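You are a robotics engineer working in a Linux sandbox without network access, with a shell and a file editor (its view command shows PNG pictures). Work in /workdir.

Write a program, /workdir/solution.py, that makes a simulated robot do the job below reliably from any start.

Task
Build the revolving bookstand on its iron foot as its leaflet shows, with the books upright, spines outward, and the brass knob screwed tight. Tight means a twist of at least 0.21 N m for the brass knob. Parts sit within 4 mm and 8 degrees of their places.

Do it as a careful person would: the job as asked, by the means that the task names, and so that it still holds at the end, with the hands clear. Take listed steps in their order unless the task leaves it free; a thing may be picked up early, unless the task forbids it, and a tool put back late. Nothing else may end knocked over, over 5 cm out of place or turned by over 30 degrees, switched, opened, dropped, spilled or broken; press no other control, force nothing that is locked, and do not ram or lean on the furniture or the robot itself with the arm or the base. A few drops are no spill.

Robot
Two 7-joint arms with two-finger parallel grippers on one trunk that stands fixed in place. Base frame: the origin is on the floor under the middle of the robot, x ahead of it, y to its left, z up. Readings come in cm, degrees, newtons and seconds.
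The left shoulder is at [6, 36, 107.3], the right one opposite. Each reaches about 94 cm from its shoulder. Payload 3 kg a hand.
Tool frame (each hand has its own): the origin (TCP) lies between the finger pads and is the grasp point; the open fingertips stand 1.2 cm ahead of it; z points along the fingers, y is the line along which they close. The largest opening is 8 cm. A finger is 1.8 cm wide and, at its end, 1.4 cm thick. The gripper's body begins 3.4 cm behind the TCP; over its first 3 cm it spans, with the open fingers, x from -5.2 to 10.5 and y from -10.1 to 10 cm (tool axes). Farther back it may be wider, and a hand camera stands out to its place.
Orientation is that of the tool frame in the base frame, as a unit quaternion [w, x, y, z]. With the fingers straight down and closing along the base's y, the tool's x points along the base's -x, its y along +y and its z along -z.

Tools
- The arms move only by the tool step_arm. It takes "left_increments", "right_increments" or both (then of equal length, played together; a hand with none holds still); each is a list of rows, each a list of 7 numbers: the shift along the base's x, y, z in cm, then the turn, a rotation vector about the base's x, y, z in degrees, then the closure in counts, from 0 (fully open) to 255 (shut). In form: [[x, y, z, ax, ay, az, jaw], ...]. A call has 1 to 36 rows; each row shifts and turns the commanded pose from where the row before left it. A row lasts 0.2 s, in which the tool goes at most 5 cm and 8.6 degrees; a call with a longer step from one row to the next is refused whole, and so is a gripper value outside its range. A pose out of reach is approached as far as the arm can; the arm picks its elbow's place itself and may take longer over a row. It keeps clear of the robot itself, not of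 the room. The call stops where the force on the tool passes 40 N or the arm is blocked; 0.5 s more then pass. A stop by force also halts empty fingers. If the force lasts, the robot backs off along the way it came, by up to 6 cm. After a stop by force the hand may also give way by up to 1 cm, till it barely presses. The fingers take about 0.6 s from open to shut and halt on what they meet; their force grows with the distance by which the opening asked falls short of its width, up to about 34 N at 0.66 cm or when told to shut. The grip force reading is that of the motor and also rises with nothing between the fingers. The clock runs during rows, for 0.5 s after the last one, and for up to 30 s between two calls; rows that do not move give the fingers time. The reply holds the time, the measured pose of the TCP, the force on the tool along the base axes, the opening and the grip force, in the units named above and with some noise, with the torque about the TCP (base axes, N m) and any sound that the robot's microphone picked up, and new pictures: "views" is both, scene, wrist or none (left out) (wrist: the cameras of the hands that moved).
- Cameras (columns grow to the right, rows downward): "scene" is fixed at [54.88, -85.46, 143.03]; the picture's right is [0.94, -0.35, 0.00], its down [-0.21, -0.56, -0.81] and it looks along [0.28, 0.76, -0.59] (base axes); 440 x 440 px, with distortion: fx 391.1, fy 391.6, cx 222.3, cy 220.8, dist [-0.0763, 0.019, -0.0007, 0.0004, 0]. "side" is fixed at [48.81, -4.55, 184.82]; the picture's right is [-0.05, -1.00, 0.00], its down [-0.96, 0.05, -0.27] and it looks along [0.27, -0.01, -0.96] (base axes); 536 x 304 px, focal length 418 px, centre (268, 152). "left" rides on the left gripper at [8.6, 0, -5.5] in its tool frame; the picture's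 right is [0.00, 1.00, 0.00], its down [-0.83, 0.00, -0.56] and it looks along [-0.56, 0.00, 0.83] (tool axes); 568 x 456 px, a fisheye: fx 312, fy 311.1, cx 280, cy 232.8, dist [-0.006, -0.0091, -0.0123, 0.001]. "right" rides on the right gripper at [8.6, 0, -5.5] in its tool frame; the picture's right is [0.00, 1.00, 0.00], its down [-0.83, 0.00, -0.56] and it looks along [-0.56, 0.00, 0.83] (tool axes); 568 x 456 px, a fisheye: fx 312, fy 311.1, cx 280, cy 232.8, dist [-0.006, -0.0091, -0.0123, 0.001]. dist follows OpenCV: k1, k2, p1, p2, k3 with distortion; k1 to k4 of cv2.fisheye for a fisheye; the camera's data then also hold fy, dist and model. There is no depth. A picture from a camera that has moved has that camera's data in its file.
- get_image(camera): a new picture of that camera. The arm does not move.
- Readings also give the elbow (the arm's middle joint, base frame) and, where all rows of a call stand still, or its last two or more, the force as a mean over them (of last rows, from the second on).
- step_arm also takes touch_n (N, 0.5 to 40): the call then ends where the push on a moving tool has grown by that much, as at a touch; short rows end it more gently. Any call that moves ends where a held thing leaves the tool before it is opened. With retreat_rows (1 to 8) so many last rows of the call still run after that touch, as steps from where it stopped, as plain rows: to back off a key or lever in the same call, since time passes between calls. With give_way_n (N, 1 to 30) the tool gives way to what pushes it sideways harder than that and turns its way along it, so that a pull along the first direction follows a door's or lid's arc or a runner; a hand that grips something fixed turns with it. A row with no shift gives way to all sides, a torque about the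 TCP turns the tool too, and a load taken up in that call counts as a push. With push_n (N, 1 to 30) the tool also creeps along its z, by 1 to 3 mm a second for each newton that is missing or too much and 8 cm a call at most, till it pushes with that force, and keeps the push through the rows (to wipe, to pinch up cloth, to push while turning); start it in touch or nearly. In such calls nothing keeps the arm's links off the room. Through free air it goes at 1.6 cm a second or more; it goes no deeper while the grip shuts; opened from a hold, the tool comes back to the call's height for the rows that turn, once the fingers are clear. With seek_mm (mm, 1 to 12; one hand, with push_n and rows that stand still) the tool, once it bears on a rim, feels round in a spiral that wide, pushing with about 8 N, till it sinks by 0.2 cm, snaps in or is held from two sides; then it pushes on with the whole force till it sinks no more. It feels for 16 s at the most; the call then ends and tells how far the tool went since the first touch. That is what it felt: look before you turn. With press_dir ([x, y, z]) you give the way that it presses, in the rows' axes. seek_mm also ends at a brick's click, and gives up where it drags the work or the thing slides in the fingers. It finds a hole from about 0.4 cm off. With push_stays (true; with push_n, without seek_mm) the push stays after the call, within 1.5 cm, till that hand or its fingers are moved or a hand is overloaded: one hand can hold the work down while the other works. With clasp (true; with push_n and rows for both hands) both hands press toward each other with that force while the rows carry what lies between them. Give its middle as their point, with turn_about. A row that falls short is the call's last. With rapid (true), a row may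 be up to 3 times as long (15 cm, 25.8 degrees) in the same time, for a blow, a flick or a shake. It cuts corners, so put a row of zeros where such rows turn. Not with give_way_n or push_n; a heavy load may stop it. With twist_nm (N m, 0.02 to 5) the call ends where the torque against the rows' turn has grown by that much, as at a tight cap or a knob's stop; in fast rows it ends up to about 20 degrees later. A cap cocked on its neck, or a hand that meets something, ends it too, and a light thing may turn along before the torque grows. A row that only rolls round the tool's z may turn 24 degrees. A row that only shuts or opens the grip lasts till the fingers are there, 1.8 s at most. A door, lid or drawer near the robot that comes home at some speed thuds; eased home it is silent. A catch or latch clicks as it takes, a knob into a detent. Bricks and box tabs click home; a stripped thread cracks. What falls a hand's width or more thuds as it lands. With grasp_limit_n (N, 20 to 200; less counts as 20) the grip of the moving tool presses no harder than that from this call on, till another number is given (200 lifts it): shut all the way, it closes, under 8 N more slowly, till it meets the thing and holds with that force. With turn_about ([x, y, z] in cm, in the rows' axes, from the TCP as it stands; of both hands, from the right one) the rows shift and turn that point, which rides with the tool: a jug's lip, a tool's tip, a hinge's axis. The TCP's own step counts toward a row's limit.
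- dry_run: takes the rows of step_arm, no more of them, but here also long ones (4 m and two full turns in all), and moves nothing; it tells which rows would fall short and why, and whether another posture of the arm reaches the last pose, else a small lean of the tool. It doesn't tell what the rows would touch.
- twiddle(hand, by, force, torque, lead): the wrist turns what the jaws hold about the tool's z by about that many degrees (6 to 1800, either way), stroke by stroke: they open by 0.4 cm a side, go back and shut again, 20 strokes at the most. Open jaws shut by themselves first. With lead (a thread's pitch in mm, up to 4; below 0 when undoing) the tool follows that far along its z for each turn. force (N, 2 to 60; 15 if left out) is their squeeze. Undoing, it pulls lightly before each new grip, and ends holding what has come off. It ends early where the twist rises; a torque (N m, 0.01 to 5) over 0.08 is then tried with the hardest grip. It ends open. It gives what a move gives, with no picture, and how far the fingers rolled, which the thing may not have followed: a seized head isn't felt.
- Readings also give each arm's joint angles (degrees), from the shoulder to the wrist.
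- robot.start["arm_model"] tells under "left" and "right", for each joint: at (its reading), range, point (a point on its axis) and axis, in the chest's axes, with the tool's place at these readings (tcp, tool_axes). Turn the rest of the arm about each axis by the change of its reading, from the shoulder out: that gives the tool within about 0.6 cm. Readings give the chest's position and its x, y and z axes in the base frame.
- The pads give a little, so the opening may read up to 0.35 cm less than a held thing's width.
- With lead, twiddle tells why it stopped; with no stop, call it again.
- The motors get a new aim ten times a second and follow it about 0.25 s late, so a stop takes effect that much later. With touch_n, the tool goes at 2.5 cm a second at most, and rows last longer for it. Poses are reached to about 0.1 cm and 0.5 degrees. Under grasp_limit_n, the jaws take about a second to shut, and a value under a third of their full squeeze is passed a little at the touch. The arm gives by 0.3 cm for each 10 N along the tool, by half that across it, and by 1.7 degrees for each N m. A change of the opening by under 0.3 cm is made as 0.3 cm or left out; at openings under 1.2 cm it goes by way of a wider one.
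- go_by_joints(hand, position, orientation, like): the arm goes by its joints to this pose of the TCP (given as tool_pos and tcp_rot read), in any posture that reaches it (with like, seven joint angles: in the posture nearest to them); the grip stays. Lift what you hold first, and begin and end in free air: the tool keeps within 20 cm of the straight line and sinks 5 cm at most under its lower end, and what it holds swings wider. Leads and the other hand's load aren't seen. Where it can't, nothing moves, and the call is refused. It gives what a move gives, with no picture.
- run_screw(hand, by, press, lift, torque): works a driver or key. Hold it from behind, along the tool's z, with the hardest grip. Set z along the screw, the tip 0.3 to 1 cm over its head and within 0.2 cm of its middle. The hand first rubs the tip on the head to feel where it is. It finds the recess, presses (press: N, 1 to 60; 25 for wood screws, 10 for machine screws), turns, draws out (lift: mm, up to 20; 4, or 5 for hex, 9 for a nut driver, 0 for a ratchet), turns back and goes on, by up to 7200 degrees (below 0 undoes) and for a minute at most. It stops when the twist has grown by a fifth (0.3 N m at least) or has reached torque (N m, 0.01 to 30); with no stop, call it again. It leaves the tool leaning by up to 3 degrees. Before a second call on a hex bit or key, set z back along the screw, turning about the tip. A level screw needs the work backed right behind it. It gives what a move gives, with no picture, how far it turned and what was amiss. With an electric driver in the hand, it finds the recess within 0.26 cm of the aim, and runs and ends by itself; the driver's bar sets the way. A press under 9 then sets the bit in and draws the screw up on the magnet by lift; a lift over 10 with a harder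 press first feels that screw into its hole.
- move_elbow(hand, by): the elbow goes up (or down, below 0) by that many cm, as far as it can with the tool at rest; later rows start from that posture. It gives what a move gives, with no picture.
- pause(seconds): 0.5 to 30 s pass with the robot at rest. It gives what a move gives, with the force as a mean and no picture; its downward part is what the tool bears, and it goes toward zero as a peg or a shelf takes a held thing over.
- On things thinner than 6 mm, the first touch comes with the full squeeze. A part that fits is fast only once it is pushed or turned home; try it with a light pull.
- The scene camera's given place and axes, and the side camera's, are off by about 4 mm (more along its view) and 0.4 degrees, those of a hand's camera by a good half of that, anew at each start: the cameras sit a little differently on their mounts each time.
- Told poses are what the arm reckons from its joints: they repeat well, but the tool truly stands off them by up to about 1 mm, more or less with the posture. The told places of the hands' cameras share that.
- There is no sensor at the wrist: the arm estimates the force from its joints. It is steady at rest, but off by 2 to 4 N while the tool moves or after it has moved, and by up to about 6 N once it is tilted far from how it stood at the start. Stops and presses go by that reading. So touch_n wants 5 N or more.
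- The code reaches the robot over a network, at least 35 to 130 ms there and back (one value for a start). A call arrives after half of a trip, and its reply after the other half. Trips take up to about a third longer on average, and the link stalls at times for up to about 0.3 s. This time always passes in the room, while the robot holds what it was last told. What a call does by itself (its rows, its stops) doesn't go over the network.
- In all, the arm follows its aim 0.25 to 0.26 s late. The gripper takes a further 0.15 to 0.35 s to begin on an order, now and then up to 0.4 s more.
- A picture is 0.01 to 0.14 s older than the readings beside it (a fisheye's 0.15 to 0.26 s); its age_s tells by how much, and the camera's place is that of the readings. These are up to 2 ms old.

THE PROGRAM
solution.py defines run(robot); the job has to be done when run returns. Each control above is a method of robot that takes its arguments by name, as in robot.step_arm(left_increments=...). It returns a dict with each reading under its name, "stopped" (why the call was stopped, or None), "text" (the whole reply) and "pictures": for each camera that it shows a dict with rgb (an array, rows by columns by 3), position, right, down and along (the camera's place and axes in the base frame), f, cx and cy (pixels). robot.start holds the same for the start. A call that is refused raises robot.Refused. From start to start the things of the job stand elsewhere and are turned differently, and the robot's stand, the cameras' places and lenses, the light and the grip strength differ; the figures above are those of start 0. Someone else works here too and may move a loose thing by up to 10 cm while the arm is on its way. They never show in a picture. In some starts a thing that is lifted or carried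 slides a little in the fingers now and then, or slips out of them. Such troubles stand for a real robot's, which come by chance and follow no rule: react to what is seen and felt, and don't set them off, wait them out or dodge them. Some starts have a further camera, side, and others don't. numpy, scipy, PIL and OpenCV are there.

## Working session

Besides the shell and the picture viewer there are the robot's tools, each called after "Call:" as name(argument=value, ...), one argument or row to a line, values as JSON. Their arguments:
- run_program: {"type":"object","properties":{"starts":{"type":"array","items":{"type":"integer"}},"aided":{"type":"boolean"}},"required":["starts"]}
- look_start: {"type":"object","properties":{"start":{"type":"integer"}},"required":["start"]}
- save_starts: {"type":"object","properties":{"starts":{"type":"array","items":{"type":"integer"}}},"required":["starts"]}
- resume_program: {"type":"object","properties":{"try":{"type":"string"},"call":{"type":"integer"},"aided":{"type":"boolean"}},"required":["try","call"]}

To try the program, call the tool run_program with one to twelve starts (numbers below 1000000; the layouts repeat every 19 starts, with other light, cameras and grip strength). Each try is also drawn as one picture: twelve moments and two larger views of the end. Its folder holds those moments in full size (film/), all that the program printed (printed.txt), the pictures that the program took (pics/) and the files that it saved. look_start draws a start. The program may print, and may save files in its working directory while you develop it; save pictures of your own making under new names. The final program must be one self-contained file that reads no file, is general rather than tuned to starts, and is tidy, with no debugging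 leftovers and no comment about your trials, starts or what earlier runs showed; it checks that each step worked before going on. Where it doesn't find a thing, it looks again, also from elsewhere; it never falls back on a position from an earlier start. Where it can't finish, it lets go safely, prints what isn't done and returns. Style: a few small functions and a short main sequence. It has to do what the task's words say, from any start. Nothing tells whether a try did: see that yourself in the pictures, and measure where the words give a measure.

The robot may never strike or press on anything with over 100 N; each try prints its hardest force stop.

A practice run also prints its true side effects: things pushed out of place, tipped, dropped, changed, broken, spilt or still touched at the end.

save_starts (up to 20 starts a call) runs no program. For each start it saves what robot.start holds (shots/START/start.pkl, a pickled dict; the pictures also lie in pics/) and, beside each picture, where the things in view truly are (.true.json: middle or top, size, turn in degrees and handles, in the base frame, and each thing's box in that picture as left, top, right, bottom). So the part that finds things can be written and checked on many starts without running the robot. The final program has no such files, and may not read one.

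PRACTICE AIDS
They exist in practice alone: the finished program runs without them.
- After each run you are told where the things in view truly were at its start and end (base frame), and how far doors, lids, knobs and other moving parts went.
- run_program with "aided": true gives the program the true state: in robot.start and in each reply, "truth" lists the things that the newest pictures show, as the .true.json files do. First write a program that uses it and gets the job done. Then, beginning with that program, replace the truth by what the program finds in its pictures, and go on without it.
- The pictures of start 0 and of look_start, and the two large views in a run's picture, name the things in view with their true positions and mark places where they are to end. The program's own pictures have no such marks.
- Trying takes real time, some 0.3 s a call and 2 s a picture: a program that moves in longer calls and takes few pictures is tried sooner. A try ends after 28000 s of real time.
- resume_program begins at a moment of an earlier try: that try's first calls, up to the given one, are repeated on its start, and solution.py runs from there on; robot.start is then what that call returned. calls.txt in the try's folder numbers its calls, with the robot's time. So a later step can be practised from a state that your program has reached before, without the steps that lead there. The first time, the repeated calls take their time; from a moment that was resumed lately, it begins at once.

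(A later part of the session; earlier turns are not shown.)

```bash
cd /workdir && ls && wc -l src/* && cat dev/build.sh && cat dev/kl.sh && ls runs | tail -15 && free -m && df -h . | tail -1
```

```text
dev
keep
log.txt
pics
runs
shots
solution.py
src
start0
v
   101 src/a_base.py
   167 src/b_shapes.py
   280 src/c_vision.py
   144 src/d_arm.py
    79 src/e_books.py
   155 src/f_find.py
   235 src/g_plan.py
   254 src/h_bench.py
   252 src/i_hands.py
   320 src/j_job.py
  1987 total
#!/bin/sh
# usage: dev/build.sh out [extra files]
out=$1; shift; cd /workdir; cat src/[a-z]_*.py "$@" > $out
cd /workdir/dev; export OMP_NUM_THREADS=1; (python3 kin.py -l 38 39 40 41 42 43 44 45 46 > /tmp/k0.txt 2>&1 & python3 kin.py -l 47 48 49 50 51 52 53 54 55 56 > /tmp/k1.txt 2>&1; wait); cat /tmp/k0.txt /tmp/k1.txt | grep -v Done | sed 's/:ok//g; s/:aside/~/g; s/Ldiv Ldiv Ldiv Ldiv/DD/; s/boo/b/g; s/pos/p/g; s/ calls [0-9]* pics [0-9]*//; s/ sim [0-9]*//' | cut -c1-220
056_start97
056_start98
056_start99
057_start96
058_start100
058_start101
058_start103
058_start106
058_start99
059_start103
060_start103
061_start103
062_start103
063_start99
064_start103
               total        used        free      shared  buff/cache   available
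Mem:            3984         347        3456          13         430        3637
Swap:              0           0           0
/dev/vda        252G  9.7G   72G  12% /
```

```bash
cd /workdir && cat src/j_job.py
```

```text
# ---------------------------------------------------------------- the job

def room_for(site, places=()):
    """Stand-ins for the finished stand, its shelf at the site, and for the way into these books' places."""
    return [Part("stand", site), *(Part("mouth", site @ place.pose @ shift(6.9, 0.2)) for place in places)]


def in_the_way(part, sites, places=()):
    """At which sites the part would be in the way of the stand, or of the books that go to these places."""
    points = carry_points(inverse(sites) @ part.pose, part.shape.sparse)
    if part.kind == "shelf":
        return (length(points[..., :2]) < 6.7).any(-1)
    blocks = (np.abs(points[..., :2]) < 8.4).all(-1)
    for mouth in room_for(np.eye(4), places)[1:]:
        blocks |= inside(carry_points(inverse(mouth.pose), points), mouth.shape.cores)
    return blocks.any(-1)


def serves(arm, sites, place, reserve=0.7):
    """At which sites the arm can slide a book into this place and push it home."""
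    hands = np.array([hand_pose(9.6, 0.7, 7.3, 193), hand_pose(9.6, 0, 11, 180), hand_pose(6.8, 0, 5.5, 180, 5)])
    return arm.reaches(sites[:, None] @ place.pose @ hands, reserve).all(1)


def places_up_to(colour):
    return BOOK_PLACES[:[place.colour for place in BOOK_PLACES].index(colour) + 2]


def on_its_side(colour, poses, sites):
    """Whether a book needn't pass the stand to get to its bay."""
    return (poses - sites)[..., 1, 3] * (sites @ QUARTERS[COLOURS.index(colour)])[..., 1, 0] > 0


def detours(bench, sites):
    """For each site, how many books would have to be put down on their way to the stand."""
    count = np.zeros(len(sites))
    for book in bench.all("book"):
        earlier = places_up_to(book.colour)[:-2]
        count += np.maximum(1.5 * ~on_its_side(book.colour, book.pose, sites), 0.7 * in_the_way(book, sites, earlier))
    return count


def choose_site(bench):
    """Where the shelf is to be: with every bay in reach of the arm on its side, every slot in reach of
    the arm next to the dividers, and the least to be moved for it."""
    foot, mat = bench.one("foot"), bench.one("mat")
    spots = [foot.pose[:2, 3], *itertools.product(np.arange(66, 70, 0.5), range(-4, 5))]
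    sites = np.vstack([shift(*spot, MAT + 2) @ spins(1.5) for spot in spots])
    for place in BOOK_PLACES:
        reserves = 0.9 + 0.5 * (sites[:, :2, 3] != spots[0]).any(1, keepdims=True)
        sites = sites[np.where((sites @ place.pose)[:, 1, 0] > 0, *(serves(arm, sites, place, reserves) for arm in bench.arms))]
    moved, fitter = length(sites[:, :2, 3] - spots[0]), bench.arms[int(bench.one("divider").pose[1, 3] < 0)]
    costs = 12 * (moved > 0) + 0.2 * moved + 5 * np.maximum(68.5 - sites[:, 0, 3], 0) + 6 * detours(bench, sites)
    costs += 100 * ((np.abs(sites[:, 1, 3]) > 5) | (sites[:, 0, 3] < mat.pose[0, 3] - 10))
    costs += sum(20 * ~fitter.reaches(sites @ place.pose @ hand_pose(1.2, 0, 11, 180), 1.2) for place in STEPS[1])
    for part in bench.all("knob", "top", "shelf", "divider rack", "post rack"):
        costs += {"knob": 5, "top": 15, "shelf": 30}.get(part.kind, 100) * in_the_way(part, sites, BOOK_PLACES)
    return sites[costs.argmin()]


def free_spots(bench, part, reserved, foci):
    """Places on the mat with room round them, in easy reach and away from the table's edge: a few near each focus."""
    others = bench.relief([part], 0.25, reserved).heights
    free = (np.abs(others - MAT) < 0.2) & (GRID[..., 0] > 57.5)
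    room, spots = np.minimum(CELL * ndimage.distance_transform_edt(free), 6), []
    stretch = np.maximum(np.min([length(GRID - arm.shoulder[:2]) for arm in bench.arms], 0), 74)
    for focus in foci * (5 if bench.setbacks < 1.4 else 10):
        if room.max() > 3:
            worth = np.where(room > 3, room - 0.2 * length(GRID - focus) - 0.7 * stretch, -np.inf)
            spots.append(GRID[np.unravel_index(worth.argmax(), CELLS)])
            room[length(GRID - spots[-1]) < 4] = 0
    return spots


def stations(bench, part, site, places=(), kept_free=(), upright_only=False):
    """A goal of free spots on the mat, clear of the way to these places, with each way the part can rest there."""
    shape, relief, roomy = part.shape, bench.relief([part], 0.75), bench.relief([part], 1)
    sides = [] if part.kind == "post" else [np.eye(4)]
    if part.kind == "post" or (not upright_only and tilt_of(part.pose) > 20):
        sides += {"book": [turn(x=90), turn(x=-90), turn(y=90), turn(y=-90)], "divider": [turn(x=90)],
                  "post": [turn(x=90)], "knob": [turn(x=90)]}.get(part.kind, [])
    bound_for = site @ QUARTERS[COLOURS.index(part.colour)] @ shift(14) if part.colour else part.pose
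    foci = [bound_for[:2, 3], (60, 0), *([part.pose[:2, 3]] if tilt_of(part.pose) < 20 else [(72, 28), (72, -32)])]
    stances = np.array([shape.resting(yaw @ side @ shift(z=-shape.height / 2)) for side in sides for yaw in spins(30)])
    poses = np.vstack([stances[:0]] + [shift(*spot) @ stances for spot in free_spots(bench, part, [*room_for(site, places), *kept_free], foci)])
    poses = poses[roomy.clearance(poses, shape.sparse) > -0.15]
    poses = poses[[not in_the_way(Part(part.kind, pose), site, places) for pose in poses]]
    costs = 0.15 * length(poses[:, :2, 3] - foci[0]) + 4 * (bench.relief([part], 2.75).clearance(poses, shape.sparse) < -3)
    return Goal(poses, LIFT * UP, relief, costs)


def waiting_places(bench, site, kept_free, sided, part):
    """Goals out of the way of the work, where the finished stand won't keep the hands from the part.
    A book is to be able to go from there straight to its bay."""
    places = places_up_to(part.colour) if part.colour else BOOK_PLACES
    goal = stations(bench, part, site, [place for place in places if not bench.occupant(place)], kept_free, True)
    taking = ways_to_take(bench.arms, part.kind, goal.poses, bench.relief([part], 0.75, room_for(site)))[0]
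    taking += 9 * ~grasps_of(part.kind).final
    if part.colour:
        taking += 9 * ~np.array([serves(arm, site[None], places[-1], 0.4) for arm in bench.arms])[:, None]
        taking += np.where(on_its_side(part.colour, goal.poses, site), 0, np.inf if sided else 9)[:, None]
    return [goal._replace(costs=goal.costs + taking.min((0, 2)))]


def seats(bench, places, part):
    """Goals for bringing the part to one of the places, the farthest first."""
    base, relief, goals = bench.base(places[0]), bench.relief([part]), []
    for place in places:
        pose, barred = base.pose @ place.pose, []
        if place.kind == "book":
            pose, barred = pose @ STICKING_OUT, [arm for arm in bench.arms if not serves(arm, base.pose[None], place, 0.4)]
        goals.append(Goal(pose[None], np.round(pose[:3, :3] @ place.entry, 1), relief,
                          -0.4 * length((pose - part.pose)[:2, 3]), place, barred))
    return goals


def covered(bench, part):
    """Whether the shelf hangs over some of the part."""
    if part.kind == "shelf" or not bench.occupant(PLACES[0]):
        return False
    points = carry_points(inverse(bench.one("shelf").pose) @ part.pose, part.shape.sparse)
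    return inside(points, np.array([[(0, 0, -2.2), (7.4, 7.4, 2)]])).any()


def best_plan(bench, parts, find_goals, site=None):
    """The best plan for any of the parts. With the stand's site given, it goes by way of stations if it must."""
    for indirect in (False, True)[:1 + (site is not None)]:
        plans = [plan_move(bench.arms, part, bench.relief([part]), find_goals(part), [stations(bench, part, site)] if indirect else [], bench.luck)
                 for part in parts if not covered(bench, part)]
        if any(plans):
            return min(filter(None, plans), key=lambda plan: plan.cost)
    return None


def follow(bench, plan):
    """Take the part to a station or to its place."""
    arm, goal, place = plan.arm, plan.goal, plan.goal.place
    if not place:
        if pick(bench, plan):
            carry(bench, arm, shift(*goal.entry) @ plan.pose)
            set_down(bench, arm, plan.pose)
        return
    base = bench.base(place)
    seat = inverse(base.pose) @ plan.pose
    if place.kind in ("shelf", "top"):
        bench.travel(arm, shift(z=6) @ plan.pose @ plan.grasp)
        bench.confirm(arm, base)
    if not pick(bench, plan):
        return
    if place.kind == "knob":
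        return screw_on(bench, arm, place)
    carry(bench, arm, shift(*goal.entry) @ base.pose @ seat)
    (slide_in if place.kind == "book" else insert)(bench, arm, place, seat)
    release(arm, GAP / 2 if place.kind == "book" else GAP)
    if place.kind in ("divider", "post"):
        return bench.check(arm, plan.part, place)
    plan.part.pose = base.pose @ seat
    bench.confirm(arm, plan.part)


def put_aside(bench, parts, site, kept_free=(), sided=False):
    """Move one of the parts to a free spot, if sided on the side of its bay. Tells whether that could be done."""
    plan = best_plan(bench, parts, functools.partial(waiting_places, bench, site, kept_free, sided), site)
    if plan:
        follow(bench, plan)
    return bool(plan)


def set_free(bench, part, loose, site):
    """Drag a fallen part that can't be taken into the open, or else take a book away from it. Tells whether either could be done."""
    overhead = [other for other in bench.parts if other.cloud()[:, 2].min() > part.cloud()[:, 2].max()]
    relief, plan = bench.relief([part]), None
    if part.kind not in ("divider", "post") or tilt_of(part.pose) > 20:
        paths = ways_out(bench.arms, part, relief, bench.relief([part, *overhead], 0), bench.luck)
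        plan = plan_drag(bench.arms, part, relief, paths, bench.luck)
    gaps = {book: length(book.middle() - part.middle()) for book in loose if book.kind == "book" and book is not part}
    near = sorted((book for book in gaps if gaps[book] < 14), key=gaps.get)
    clearing = [Part("clearing", shift(*part.middle()))]
    if (not plan or tilt_of(part.pose) < 6) and any(put_aside(bench, [book], site, clearing) for book in near):
        return True
    if plan:
        drag(bench, plan)
    return bool(plan)


def true_up(bench, place):
    """Push a book that sticks out of this place home, or turn it straight under the fingertips. Tells whether either was done."""
    book, seat = bench.in_bay(place), bench.one("shelf").pose @ place.pose
    out = (inverse(seat) @ book.pose)[0, 3] if book else np.inf
    if 0.2 < out < 3.3 and book.is_at(seat @ shift(out), 0.45, 6 + 2 * out):
        push_home(bench, book, place)
        return True
    if out < 1.5 and tilt_of(book.pose) < 5:
        path = np.array([nudged(book.pose, share * step_between(book.pose, seat)) for share in np.linspace(0, 1.2, 5)])
        plan = plan_drag(bench.arms, book, bench.relief([book]), [path], bench.luck)
        if plan:
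            bench.setbacks += 0.5
            drag(bench, plan)
            return True
    return False


def shut_in(bench, parts, site):
    """Those of the parts that the finished stand would keep the hands from."""
    relief = bench.relief([part for part in bench.parts if part.kind not in FIXTURES], 0.25, room_for(site))
    return [part for part in parts if part.kind != "shelf" and length(part.middle() - site[:3, 3]) < 24
            and np.isinf(ways_to_take(bench.arms, part.kind, part.pose[None], relief)[0]).all()]


def advance(bench, places):
    """Do the next thing that brings a part to one of these places."""
    kind, colour, foot = places[0].kind, places[0].colour, bench.one("foot")
    if kind == "book" and true_up(bench, places[0]):
        return
    site = choose_site(bench) if kind == "shelf" else bench.one("shelf").pose
    placed = bench.placed()
    for place in filter(bench.occupant, PLACES[1:-2]):
        bench.occupant(place).pose = bench.base(place).pose @ place.pose
    loose = [part for part in bench.parts if part.kind not in (*FIXTURES, "foot") and part not in placed]
    for part in loose:
        if not part.shape.period and tilt_of(part.pose) > 6:
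            part.pose = levelled(part.pose)
    parts = [part for part in loose if (part.kind, part.colour) == (kind, colour)]
    if not parts:
        raise Trouble(f"can't find a {colour or 'loose'} {kind}")
    strays = [part for part in loose if in_the_way(part, site, places * (kind == "book"))] + shut_in(bench, loose, site)
    if put_aside(bench, [part for part in loose if part in strays and part not in parts], site):
        return
    across = [book for book in bench.all("book") if not on_its_side(book.colour, book.pose, site)]
    if len(placed) == 1 and put_aside(bench, across, site, sided=True):
        return
    urgent, find_seats = [part for part in parts if part in strays] or parts, functools.partial(seats, bench, places)
    if kind == "shelf" and length((site - foot.pose)[:2, 3]) > 0:
        plan = best_plan(bench, [foot], lambda _: [Goal(shift(z=-2) @ site[None], LIFT * UP, bench.relief([foot]))])
    else:
        foot.pose = shift(z=-2) @ site
        plan = best_plan(bench, urgent, find_seats, site)
    if not plan:
        bench.setbacks += 0.5
        if any(set_free(bench, part, loose, site) for part in dict.fromkeys(strays + urgent)):
            return
        plan = best_plan(bench, [part for part in parts if part not in urgent], find_seats, site)
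    if not plan:
        raise Trouble(f"no way to take the {parts[0]} to its place")
    follow(bench, plan)


def put_down(bench, arm):
    """Put the load down on the nearest free spot that suits the grip, or else back where it came from."""
    part = arm.load
    arm.move(shift(z=0.5) @ arm.aim, stride=EASY)
    goal = stations(bench, part, shift(z=2) @ bench.one("foot").pose)
    hands = (goal.poses[:, None] @ symmetries(part.kind)).reshape(-1, 4, 4) @ inverse(arm.hold)
    hands = hands[(tilt_of(hands) > 130) & arm.reaches(hands) & (goal.relief.under_wrist(arm, hands) > 0)]
    hands = hands[lifts(hands, round(arm.opening, 1), goal.relief) < 0.3]
    nearest = min(hands @ arm.hold, key=lambda pose: length(step_between(part.pose, pose) / (1, 1, 1, 9, 9, 9)), default=arm.source)
    carry(bench, arm, shift(z=LIFT) @ nearest)
    set_down(bench, arm, nearest)


def let_go(bench):
    """Put down what a hand still holds, and draw both hands clear."""
    for arm in bench.arms:
        try:
            if arm.load:
                put_down(bench, arm)
        except Trouble:
            if arm.load:
                arm.move(shift(z=MAT - arm.load.cloud()[:, 2].min()) @ arm.aim, touch_n=7)
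        arm.load = None
        if arm.jaw == 255 and arm.opening > 0.3:
            arm.grip(arm.opening + GAP)
        if arm.aim[2, 3] < 98:
            arm.move(arm.aim @ shift(z=-0.6), stride=EASY)
            arm.move(arm.aim @ BACKED, stride=1.5)
            arm.move(shift(z=100 - arm.aim[2, 3]) @ arm.aim)


def open_places(bench):
    """The empty places of the first step that isn't done."""
    for step in STEPS:
        places = [place for place in step if not bench.occupant(place)]
        if places:
            return places
    return []


def work(bench):
    """Do the next thing. Everything is looked over after a fall, and before the top plate hides it."""
    if not bench.surveyed or any(arm.heard for arm in bench.arms):
        return bench.survey()
    count, bench.setbacks = len(bench.placed()), bench.setbacks + 0.1
    if count:
        bench.name_bays()
    advance(bench, open_places(bench))
    if len(bench.placed()) > count and bench.surveyed:
        bench.setbacks, bench.ghosts = 0, []
        bench.surveyed = len(bench.placed()) != len(PLACES) - 2


def run(robot):
    bench = Bench(robot)
    for _ in range(300):
        if (bench.tight and bench.surveyed) or bench.setbacks > 12:
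            break
        try:
            work(bench)
        except (Trouble, robot.Refused) as trouble:
            print(trouble)
            if isinstance(trouble, Slip):
                bench.parts.remove(trouble.part)
            let_go(bench)
            bench.surveyed, bench.setbacks = False, bench.setbacks + 1
    for arm in bench.arms:
        with contextlib.suppress(Trouble):
            bench.park(arm)
    undone = [f"{place.colour or ''} {place.kind}".strip() for place in PLACES if not bench.occupant(place)]
    print("Not in place: " + ", ".join(undone) if undone else "Done.")
```

```bash
cd /workdir && sh dev/build.sh solution.py && (nohup sh dev/kl.sh > /tmp/kl.out 2>&1 &) ; cat src/a_base.py src/d_arm.py src/i_hands.py
```

```text
"""Build the revolving bookstand with two arms and their hand cameras.

Lengths are in cm and angles in degrees, in the base frame; poses are 4 x 4 matrices.
"""
import collections
import contextlib
import functools
import itertools

import cv2
import numpy as np
from scipy import linalg, ndimage, optimize, spatial
from scipy.spatial.transform import Rotation


class Trouble(Exception):
    """A step didn't go as planned."""


class Blocked(Trouble):
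    """A hand didn't get where it was sent."""


class Slip(Trouble):
    def __init__(self, part):
        super().__init__(f"the {part} slipped out of the fingers")
        self.part = part


# ---------------------------------------------------------------- geometry

def shift(x=0.0, y=0.0, z=0.0):
    pose = np.eye(4)
    pose[:3, 3] = x, y, z
    return pose


def turn(x=0.0, y=0.0, z=0.0):
    """The pose of a rotation vector."""
    pose = np.eye(4)
    pose[:3, :3] = Rotation.from_rotvec([x, y, z], degrees=True).as_matrix()
    return pose


def spins(step, stop=360):
    return np.array([turn(z=angle) for angle in np.arange(0, stop, step)])


def carry_points(pose, points):
    return points @ np.swapaxes(pose[..., :3, :3], -1, -2) + pose[..., None, :3, 3]


def nudged(pose, step):
    """The pose shifted by step[:3] and turned about its own origin by step[3:]."""
    moved = turn(*step[3:]) @ pose
    moved[:3, 3] = pose[:3, 3] + step[:3]
    return moved


def step_between(start, end):
    spin = Rotation.from_matrix(end[:3, :3] @ start[:3, :3].T)
    return np.r_[end[:3, 3] - start[:3, 3], spin.as_rotvec(degrees=True)]


def length(vectors):
    return np.linalg.norm(vectors, axis=-1)


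def unit(vectors):
    return vectors / np.maximum(length(vectors), 1e-9)[..., None]


def dot(a, b):
    return np.sum(a * b, axis=-1)


def wrap(angle, period=360):
    return (angle + period / 2) % period - period / 2


def tilt_of(pose):
    return np.degrees(np.arccos(np.clip(pose[..., 2, 2], -1, 1)))


def yaw_of(pose):
    return np.degrees(np.arctan2(pose[..., 1, 0] - pose[..., 0, 1], pose[..., 0, 0] + pose[..., 1, 1]))


def levelled(pose):
    """The pose rolled about its z till its y lies level."""
    return pose @ turn(z=np.degrees(np.arctan2(pose[2, 1], pose[2, 0])))


UP = np.array([0.0, 0.0, 1.0])
FINGERS_DOWN = np.diag([-1.0, 1.0, -1.0, 1.0])
inverse = np.linalg.inv


def hand_pose(x, y, z, yaw=0.0, pitch=0.0):
    """Fingers down and the camera looking towards yaw; pitch leans the fingertips that way too."""
    return shift(x, y, z) @ turn(z=yaw) @ turn(y=-pitch) @ FINGERS_DOWN


# ---------------------------------------------------------------- arms

class Arm:
    """One arm: where it can go, and moves that keep track of its commanded pose."""

    UPPER, FORE, FORE_BEND, WRIST_OFFSET, WRIST_TO_TCP = 32.66, 39.28, 12.1, 8.8, 21.04

    def __init__(self, robot, side):
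        self.robot, self.side = robot, side
        self.sign = 1 if side == "left" else -1
        model = robot.start["arm_model"][side]
        self.shoulder = np.add(robot.start["chest position"], model["point"][0])
        self.roll_range = model["range"][6]
        self.jaw, self.mount, self.heard = 0, np.eye(4), False
        self.load = self.hold = self.source = None
        self.read(robot.start)
        self.aim = self.pose

    def read(self, reply):
        w, x, y, z = reply[self.side + "_tcp_rot"]
        self.pose = shift(*reply[self.side + "_tool_pos"])
        self.pose[:3, :3] = Rotation.from_quat([x, y, z, w]).as_matrix()
        self.opening = reply[self.side + "_opening"]
        self.wound_up = abs(reply[self.side + "_joint angles"][2]) > 45
        self.stopped = reply["stopped"] or ("out of reach" if "hand out of reach" in reply["text"] else None)
        self.heard |= "heard: thud" in reply["text"]
        if self.load:
            self.load.pose = self.pose @ self.hold

    def links(self, poses):
        """With the elbow up: the wrist as seen from the shoulder, and the ways that the links on either side of it run."""
        fingers = poses[..., :3, 2]
        flange = poses[..., :3, 3] - self.WRIST_TO_TCP * fingers - self.shoulder
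        forearm = unit(flange * [1, 1, 0]) - 0.6 * UP
        for _ in range(4):
            outward = unit(forearm - dot(forearm, fingers)[..., None] * fingers)
            wrist = flange - self.WRIST_OFFSET * outward
            span = length(wrist)
            cosine = (span ** 2 + self.FORE ** 2 - self.UPPER ** 2) / (2 * span * self.FORE)
            slope = np.arcsin(wrist[..., 2] / span) - np.arccos(np.clip(cosine, -1, 1)) - np.radians(self.FORE_BEND)
            forearm = unit(wrist * [1, 1, 0]) * np.cos(slope)[..., None] + UP * np.sin(slope)[..., None]
        return wrist, forearm, outward

    def wrist_points(self, poses):
        """Points under the bulk of the wrist, which hangs low when the hand leans."""
        wrist, forearm, outward = self.links(poses)
        axle = np.cross(outward, poses[..., :3, 2])
        return self.shoulder - 6 * UP + np.stack([wrist + side * axle - back * forearm for side in (-8, 0, 8) for back in (0, 8)], -2)

    def posture(self, poses):
        """The wrist's distance from the shoulder, its bend and its roll."""
        wrist, forearm, outward = self.links(poses)
        bend = np.degrees(np.arccos(np.clip(dot(forearm, poses[..., :3, 2]), -1, 1)))
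        roll = np.degrees(np.arctan2(-dot(outward, poses[..., :3, 1]), -dot(outward, poses[..., :3, 0])))
        middle = np.mean(self.roll_range)
        return length(wrist), bend, middle + wrap(self.sign * roll - middle)

    def reaches(self, poses, reserve=0.7):
        span, bend, roll = self.posture(poses)
        (low, high), spare = self.roll_range, 8 + 2 * np.maximum(32 - bend, 0)
        return (span < self.UPPER + self.FORE - reserve) & (bend > 14) & (roll > low + spare) & (roll < high - spare)

    def strain(self, poses):
        """What speaks against poses on the other arm's side, with the wrist out among the furniture,
        or with the fingers so flat that the forearm has to turn over."""
        wrist, forearm, _ = self.links(poses)
        outside = np.abs(self.shoulder[1] + wrist[..., 1] - np.mean(TABLE_SIDES)) - np.ptp(TABLE_SIDES) / 2 + 4
        flat = 0.27 - dot(unit(forearm * forearm[..., 2:] - UP), poses[..., :3, 2])
        return np.maximum([-self.sign * poses[..., 1, 3] / 15, 1.2 * outside, 20 * flat], 0).sum(0)

    def drawn_in(self, poses):
        """The poses, those that are too far away shifted towards the shoulder."""
        poses = poses.copy()
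        for _ in range(2):
            wrist = self.links(poses)[0]
            poses[:, :2, 3] -= unit(wrist[:, :2]) * np.maximum(length(wrist) + 0.35 - self.UPPER - self.FORE, 0)[:, None]
        return poses

    def coordinates(self, pose):
        """Position, lean and yaw of a hand pose, the yaw unwound as the wrist has to take it."""
        upright, (x, y, _) = pose @ FINGERS_DOWN, pose[:3, 3] - self.shoulder
        rolled, middle = np.degrees(np.arctan2(y, x)) + self.sign * np.array([self.posture(pose)[2], np.mean(self.roll_range)])
        rough = rolled if abs(wrap(yaw_of(upright) - rolled)) < 90 else middle
        lean = unit(np.cross(UP, upright[:3, 2]))[:2] * tilt_of(upright)
        return np.r_[pose[:3, 3], lean, rough + wrap(yaw_of(upright) - rough)]

    def between(self, start, end, stride=2.5, pace=7.5):
        """Poses from start to end, a row apart."""
        first, last = self.coordinates(start), self.coordinates(end)
        if length((last - first)[:2]) < 8 and abs(wrap(last[5] - first[5])) < 35:
            last[5] = first[5] + wrap(last[5] - first[5])
        count = int(np.ceil(max(length((last - first)[:3]) / stride, length((last - first)[3:]) / pace, 1)))
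        steps = np.linspace(first, last, count + 1)[1:]
        leans = Rotation.from_rotvec(steps[:, 3:] * [1, 1, 0], degrees=True)
        poses = np.tile(np.eye(4), (count, 1, 1))
        poses[:, :3, :3] = (leans * Rotation.from_rotvec(steps[:, 3:] * UP, degrees=True)).as_matrix()
        poses[:, :3, 3] = steps[:, :3]
        return poses @ FINGERS_DOWN

    def rows(self, legs, stride, pace):
        rows, last = [], self.aim
        for leg in legs:
            poses = np.reshape(leg, (-1, 4, 4))
            for waypoint in [*poses, poses[-1]]:
                for pose in self.between(last, waypoint, stride, pace):
                    rows.append([*map(float, step_between(last, pose)), self.jaw])
                    last = pose
        return rows, last

    def move(self, *legs, stride=3.5, pace=7.5, **options):
        """Go along the legs, each one pose or several, with a short halt after each; stride and pace
        are a row's longest shift and turn. Tells whether the hand got to the end."""
        rows, end = self.rows(legs or [self.aim], stride, pace)
        for first in range(0, len(rows), 36):
            self.read(self.robot.step_arm(**{self.side + "_increments": rows[first:first + 36]}, **options))
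            if self.stopped:
                break
        off = length(step_between(self.pose, end).reshape(2, 3))
        self.aim = self.pose if self.stopped or (off > (0.12, 0.7)).any() else end
        if self.load and self.opening < 0.3:
            lost, self.load = self.load, None
            raise Slip(lost)
        return not self.stopped and (off < (0.7, 3)).all()

    def go(self, *legs, **options):
        if not self.move(*legs, **options):
            raise Blocked(f"the {self.side} hand didn't get through ({self.stopped})")

    def unwind(self):
        """Bring the elbow back over the shoulder, with the hand where it is."""
        x, y, z, w = Rotation.from_matrix(self.pose[:3, :3]).as_quat().tolist()
        with contextlib.suppress(self.robot.Refused):
            self.read(self.robot.go_by_joints(hand=self.side, position=self.pose[:3, 3].tolist(),
                                              orientation=[w, x, y, z], like=[-16, -18, 0, 140, 0, 58, -16]))
        self.aim = self.pose

    def grip(self, opening):
        self.jaw = int(np.clip(round(255 * (1 - opening / 8)), 0, 255))
        self.move()

    def view(self):
        return View(self.robot.get_image(camera=self.side)["pictures"][self.side], self)


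# ---------------------------------------------------------------- handling

TAKEN = (0.1, 0.03, 0.003, 0.3, 1, 0.5)
HELD = (0.02, 0.03, 0.003, 0.3, 1, 0.5)
SWUNG = (0.3, 0.05, 0.3, 2, 5, 2)
ROCKING = (0.1, 0.1, 0.1, 3, 3, 2)
SLIDES = np.array([shift(z=-down) for down in (0, *np.arange(0.2, 2.1, 0.1))])

# A shelf that is pushed askew has to be let back at this stride: if it drops, it throws the posts out.
EASY = 0.1

# A book's front corner goes past its neighbour's spine first, and then keeps close to it to miss the post.
WAY_IN = [(4.8, -0.4, 13), (3, -0.4, 13), (3, 0.05, 13), (2.9, 0.2, 0), (2.3, 0.2, 0), (1.2, 0, 0), (0, 0, 0)]


def pick(bench, plan):
    """Take hold of the part, after a last look. Tells whether it was still as the plan had it."""
    arm, part, before, colour = plan.arm, plan.part, plan.part.pose, plan.part.colour
    lift = lifts(part.pose @ plan.approach[None], plan.spread, bench.relief([part]))[0]
    arm.grip(plan.spread + GAP)
    bench.travel(arm, shift(z=lift) @ part.pose @ plan.approach @ BACKED)
    view = bench.confirm(arm, part)
    if part.kind == "book":
        read_book(part, [view], bench.parts)
        name_colours(bench.all("book"))
    hand = shift(z=lift) @ part.pose @ plan.approach
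    if part.colour != colour or not part.is_at(before, 1, 10) or lifts(hand[None], plan.spread, bench.relief([part], 0)) > 0.2:
        return False
    arm.move(hand @ BACKED, hand, touch_n=8)
    if length(arm.pose[:3, 3] - hand[:3, 3]) > 0.45:
        raise Trouble(f"the fingers met something on their way to the {part}")
    arm.grip(0)
    if not -0.5 < arm.opening - plan.width < 0.3:
        bench.ghosts.append(Part(part.kind, part.pose))
        raise Trouble(f"the fingers missed the {part}")
    part.pose = part.pose @ plan.approach @ inverse(plan.grasp)
    look_at_grip(bench, arm, part)
    arm.load, arm.hold, arm.source = part, inverse(arm.pose) @ part.pose, part.pose
    return True


def drag(bench, plan):
    """Press the fingertips lightly on a part that is hemmed in, and slide it along."""
    arm, part, before = plan.arm, plan.part, plan.part.pose
    arm.grip(TIPS)
    bench.travel(arm, part.pose @ plan.touch @ BACKED)
    bench.confirm(arm, part)
    if part.is_at(before, 0.7, 7):
        hands = part.pose @ plan.poses @ plan.touch
        arm.go(hands[0] @ BACKED, shift(z=0.4) @ hands[0], touch_n=8)
        arm.move(shift(z=-0.3) @ hands[0], stride=EASY, touch_n=6)
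        hands = shift(z=min(arm.pose[2, 3] - hands[0, 2, 3] - 0.08, 0.2)) @ hands
        arm.move(hands[0], stride=EASY)
        arm.go(hands, stride=0.4, pace=3, touch_n=12)
        arm.move(shift(z=0.8) @ arm.aim, stride=EASY)
        arm.go(arm.aim @ BACKED, stride=0.8)
        part.pose, bench.surveyed = part.pose @ plan.poses[-1], False


def look_at_grip(bench, arm, part):
    """Find out how the fingers have taken the part, which they have drawn to their middle."""
    hold = inverse(arm.pose) @ part.pose
    hold[1, 3] -= carry_points(inverse(arm.pose), part.middle()[None])[0, 1]
    guesses = [arm.pose @ shift(x, y) @ hold for x in (0, -0.15, 0.15, -0.3, 0.3, -0.5, 0.5) for y in (0, -0.12, 0.12)]
    refit(part, guesses, [arm.view()], bench.parts, TAKEN, arm.pose)


def look_at_load(bench, arm):
    """Find out how the load sits in the fingers: it may have slid, and swung as it did."""
    view, part, swung = arm.view(), arm.load, arm.load.twin()
    refit(part, SLIDES @ part.pose, [view], bench.parts, HELD, arm.pose, 0.1)
    if part.support < 0.55:
        guesses = np.vstack([SLIDES[::2] @ arm.pose @ shift(x) @ turn(y=swing) @ arm.hold for x in (0, -0.3, 0.3) for swing in (0, -6, 6)])
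        refit(swung, guesses, [view], [other for other in bench.parts if other is not part], SWUNG, arm.pose)
        if swung.support > part.support + 0.1:
            part.pose, part.support = swung.pose, swung.support
    arm.hold = inverse(arm.pose) @ part.pose
    return view


def carry(bench, arm, pose):
    """Lift the load clear, and take it to the pose. If it slides in the fingers on the way, it touches down too early."""
    arm.go(nudged(arm.aim, np.r_[LIFT * (arm.load.pose[:3, 2] if tilt_of(arm.load.pose) < 15 else UP), 0, 0, 0]), stride=1)
    look_at_load(bench, arm)
    hand = pose @ inverse(arm.hold)
    try:
        bench.travel(arm, hand)
    except Blocked:
        arm.move(shift(z=0.6) @ arm.aim, stride=EASY)
        look_at_load(bench, arm)
        if length((hand @ arm.hold - pose)[:3, 3]) < 0.5 or length((hand - arm.pose)[:2, 3]) > 1:
            raise
        arm.go(pose @ inverse(arm.hold), touch_n=8)


def release(arm, gap=GAP):
    """Open the fingers a little and back off."""
    width, arm.load = arm.opening, None
    arm.grip(width + gap)
    arm.go(arm.aim @ BACKED, stride=1.5)


def set_down(bench, arm, pose):
    """Lower the load, which hangs just above the pose, till it rests, and let go."""
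    part = arm.load
    look_at_load(bench, arm)
    hand = pose @ inverse(arm.hold)
    hand = shift(z=min(lifts(hand[None], round(arm.opening, 1), bench.relief([part], 0))[0], 1.4)) @ hand
    arm.move(shift(z=0.4) @ hand, touch_n=8)
    arm.move(shift(z=-0.1) @ hand, stride=0.3, touch_n=8)
    release(arm)
    part.pose = pose
    bench.confirm(arm, part)


def steer(arm, pose):
    """Bring the load's lower end to the pose, as closely as the sticking joints allow."""
    arm.aim = arm.pose
    arm.move(pose @ inverse(arm.hold), touch_n=8)
    for _ in range(3):
        error = (pose - arm.load.pose)[:2, 3]
        if length(error) > 0.03 and not arm.stopped:
            arm.move(shift(*0.6 * error) @ arm.aim)


def sight(bench, arm, base):
    """Look at the load and at what it goes on in one picture, so that the camera's errors cancel."""
    view = look_at_load(bench, arm)
    if arm.load.support < POSSIBLE:
        raise Trouble(f"the {arm.load} has shifted in the fingers")
    if base.kind == "shelf" and bench.follow_stand([view]) < SURE:
        if bench.follow_stand([view], bench.landmark().pose @ turn(z=-12) @ spins(3, 25)) < LIKELY:
            raise Trouble("the stand isn't where it was")


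def height_over(bench, arm, base, seat):
    """How far the load stands above its seat. The shelf rocks if the load bears on it."""
    rocked, view = Part(base.kind, base.pose), arm.view()
    if arm.load.kind in ("divider", "post"):
        fit([rocked], [view], [part for part in bench.parts if part is not base], ROCKING)
    return (inverse(rocked.pose @ seat) @ arm.load.pose)[2, 3], view


def insert(bench, arm, place, seat):
    """Lower the load into its seat, which is given in the frame of the part below. After a miss, look
    again and try a little to the side. A divider that tips the shelf has met the outer end of its slot.
    A load that twice meets the rim at the same wrong height is nearer to the camera than was thought, or farther."""
    part, base = arm.load, bench.base(place)
    sight(bench, arm, base)
    arm.go(base.pose @ seat @ shift(z=place.entry[2] - 0.4) @ inverse(arm.hold), touch_n=8)
    height, inward = np.inf, np.zeros(2)
    for offset in np.r_[SPIRAL[:1], SPIRAL[:11]] * (0.04 if part.kind in ("divider", "post") else 0.1):
        sight(bench, arm, base)
        if part.kind == "top":
            arm.move(base.pose @ seat @ shift(z=place.depth + 0.5) @ inverse(arm.hold), touch_n=6)
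        steer(arm, shift(*offset + inward) @ base.pose @ seat @ shift(z=place.depth + 0.15))
        home, before = shift(z=-place.depth - 0.05) @ arm.aim, height
        for stride in (0.2, EASY):
            arm.move(home, stride=stride, touch_n=6)
            height, view = height_over(bench, arm, base, seat)
            if height < 0.3 or (part.kind == "knob" and height < place.depth - 0.2):
                return
            if height > place.depth - 0.25:
                break
        if part.kind == "divider":
            inward += unit((base.pose - part.pose)[:2, 3]) * (0.08 if height < 0.7 else -0.4 * length(inward))
        if abs(height - before) < 0.1 and 0.2 < abs(height - place.depth) < 0.45 and part.kind != "top":
            ray = part.pose[:3, 3] - view.eye
            part.pose = shift(*ray / ray[2] * (place.depth - height)) @ part.pose
            arm.hold = inverse(arm.pose) @ part.pose
        arm.move(shift(z=(base.pose @ seat)[2, 3] + place.depth + 0.5 - part.pose[2, 3]) @ arm.aim, stride=EASY)
    raise Trouble(f"the {part} doesn't go into its place")


def slide_in(bench, arm, place, seat):
    """Slide the held book into its bay as far as there is room for the fingers."""
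    shelf, corner = bench.one("shelf"), shift(-2.73, 1.48)
    way = seat @ np.array([corner @ shift(x, y, place.entry[2]) @ turn(z=yaw) for x, y, yaw in WAY_IN]) @ inverse(corner)
    for _ in range(3):
        sight(bench, arm, shelf)
        steer(arm, shelf.pose @ way[0])
        hands = shelf.pose @ way @ inverse(arm.hold)
        if arm.move(hands[1:], stride=0.3, pace=2.5, touch_n=8):
            return arm.move(shift(z=0.12 - place.entry[2]) @ hands[-1], stride=EASY)
        arm.move(hands[0], stride=EASY, pace=1)
    raise Trouble(f"the {arm.load} doesn't go into its bay")


def push_home(bench, book, place):
    """Push a book that sticks out of its bay in by the spine, with the fingers shut."""
    shelf = bench.one("shelf")
    out = (inverse(shelf.pose @ place.pose) @ book.pose)[0, 3]
    for lean in (15, 10, 5):
        tip = hand_pose(3.68 + lean / 60, 0, 5.5, 180, lean)
        hands = shelf.pose @ place.pose @ np.array([shift(x) @ tip for x in (0, out + 0.9)])
        arms = [arm for arm in bench.arms if arm.reaches(hands, 0.5).all()]
        if arms:
            break
    else:
        raise Trouble(f"the {book} is out of reach")
    arm = min(arms, key=lambda arm: length(arm.aim[:3, 3] - hands[0, :3, 3]))
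    arm.grip(TIPS)
    bench.travel(arm, shelf.pose @ place.pose @ shift(out + 0.9) @ tip)
    arm.move(shelf.pose @ place.pose @ tip, stride=0.25, touch_n=12)
    arm.move(nudged(arm.aim, np.r_[0.6 * (shelf.pose @ place.pose)[:3, 0], 0, 0, 0]), stride=EASY)
    arm.go(*(shelf.pose @ place.pose @ shift(out + 0.9, 0, lift) @ tip for lift in (0, 4)), stride=1.5)
    bench.check(arm, book, place)


def steady_stand(bench, arm):
    """Put a fingertip against the top plate's edge, near a corner, so that the stand can't turn with the knob."""
    hands = bench.one("top").pose @ QUARTERS @ shift(-7.7, -6, 0.6) @ turn(z=20) @ hand_pose(-1.5, -4.5, 0, 0, 45)
    hand = hands[np.argmin(arm.sign * hands[:, 1, 2])]
    arm.grip(8)
    bench.travel(arm, hand @ shift(z=-10), alone=False)
    arm.go(hand @ shift(z=-1.5), touch_n=7)
    arm.move(hand, stride=0.2, touch_n=7)


def start_thread(bench, arm, place):
    """Put the held knob on the stud and give it most of a turn. If it has slid in the fingers, they then go round its drum anew."""
    knob, shelf = arm.load, bench.one("shelf")
    hands = shelf.pose @ place.pose @ shift(*place.entry) @ spins(15) @ inverse(arm.hold)
    wound = max(hands, key=lambda hand: arm.coordinates(hand)[5] + 999 * arm.reaches(hand))
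    carry(bench, arm, wound @ arm.hold)
    insert(bench, arm, place, place.pose @ turn(z=yaw_of(inverse(shelf.pose) @ knob.pose)))
    axis = shift(*(arm.aim @ (arm.hold[:, 3] * (1, 0, 1, 1)))[:3])
    arm.move(axis @ np.array([turn(z=-angle) for angle in np.linspace(29, 290, 10)]) @ inverse(axis) @ arm.aim, push_n=4, twist_nm=0.3)
    arm.load, anew = None, hand_pose(*axis[:2, 3], knob.pose[2, 3] + 1.6, yaw_of(arm.pose @ FINGERS_DOWN))
    if length((anew - arm.pose)[:2, 3]) > 0.3 or arm.pose[2, 3] > anew[2, 3] + 0.3 or tilt_of(arm.pose) < 177:
        arm.grip(3 + GAP)
        arm.go(anew, touch_n=8)


def screw_on(bench, arm, place):
    """Start the held knob on its thread, unless it is on it already, and run it down till it is tight."""
    knob, shelf, helper = arm.load, bench.one("shelf"), next(other for other in bench.arms if other is not arm)
    if not knob.is_at(shelf.pose @ place.pose, 0.6, 8):
        start_thread(bench, arm, place)
    arm.load = None
    steady_stand(bench, helper)
    for _ in range(4):
        arm.read(bench.robot.twiddle(hand=arm.side, by=1080, lead=1.25, torque=0.28))
        bench.tight = "rose to the torque" in (arm.stopped or "")
        if bench.tight:
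            break
    arm.aim, knob.pose = arm.pose, shelf.pose @ place.pose
    release(arm)
    helper.go(helper.aim @ shift(z=-10), stride=1)
    bench.surveyed = False
```

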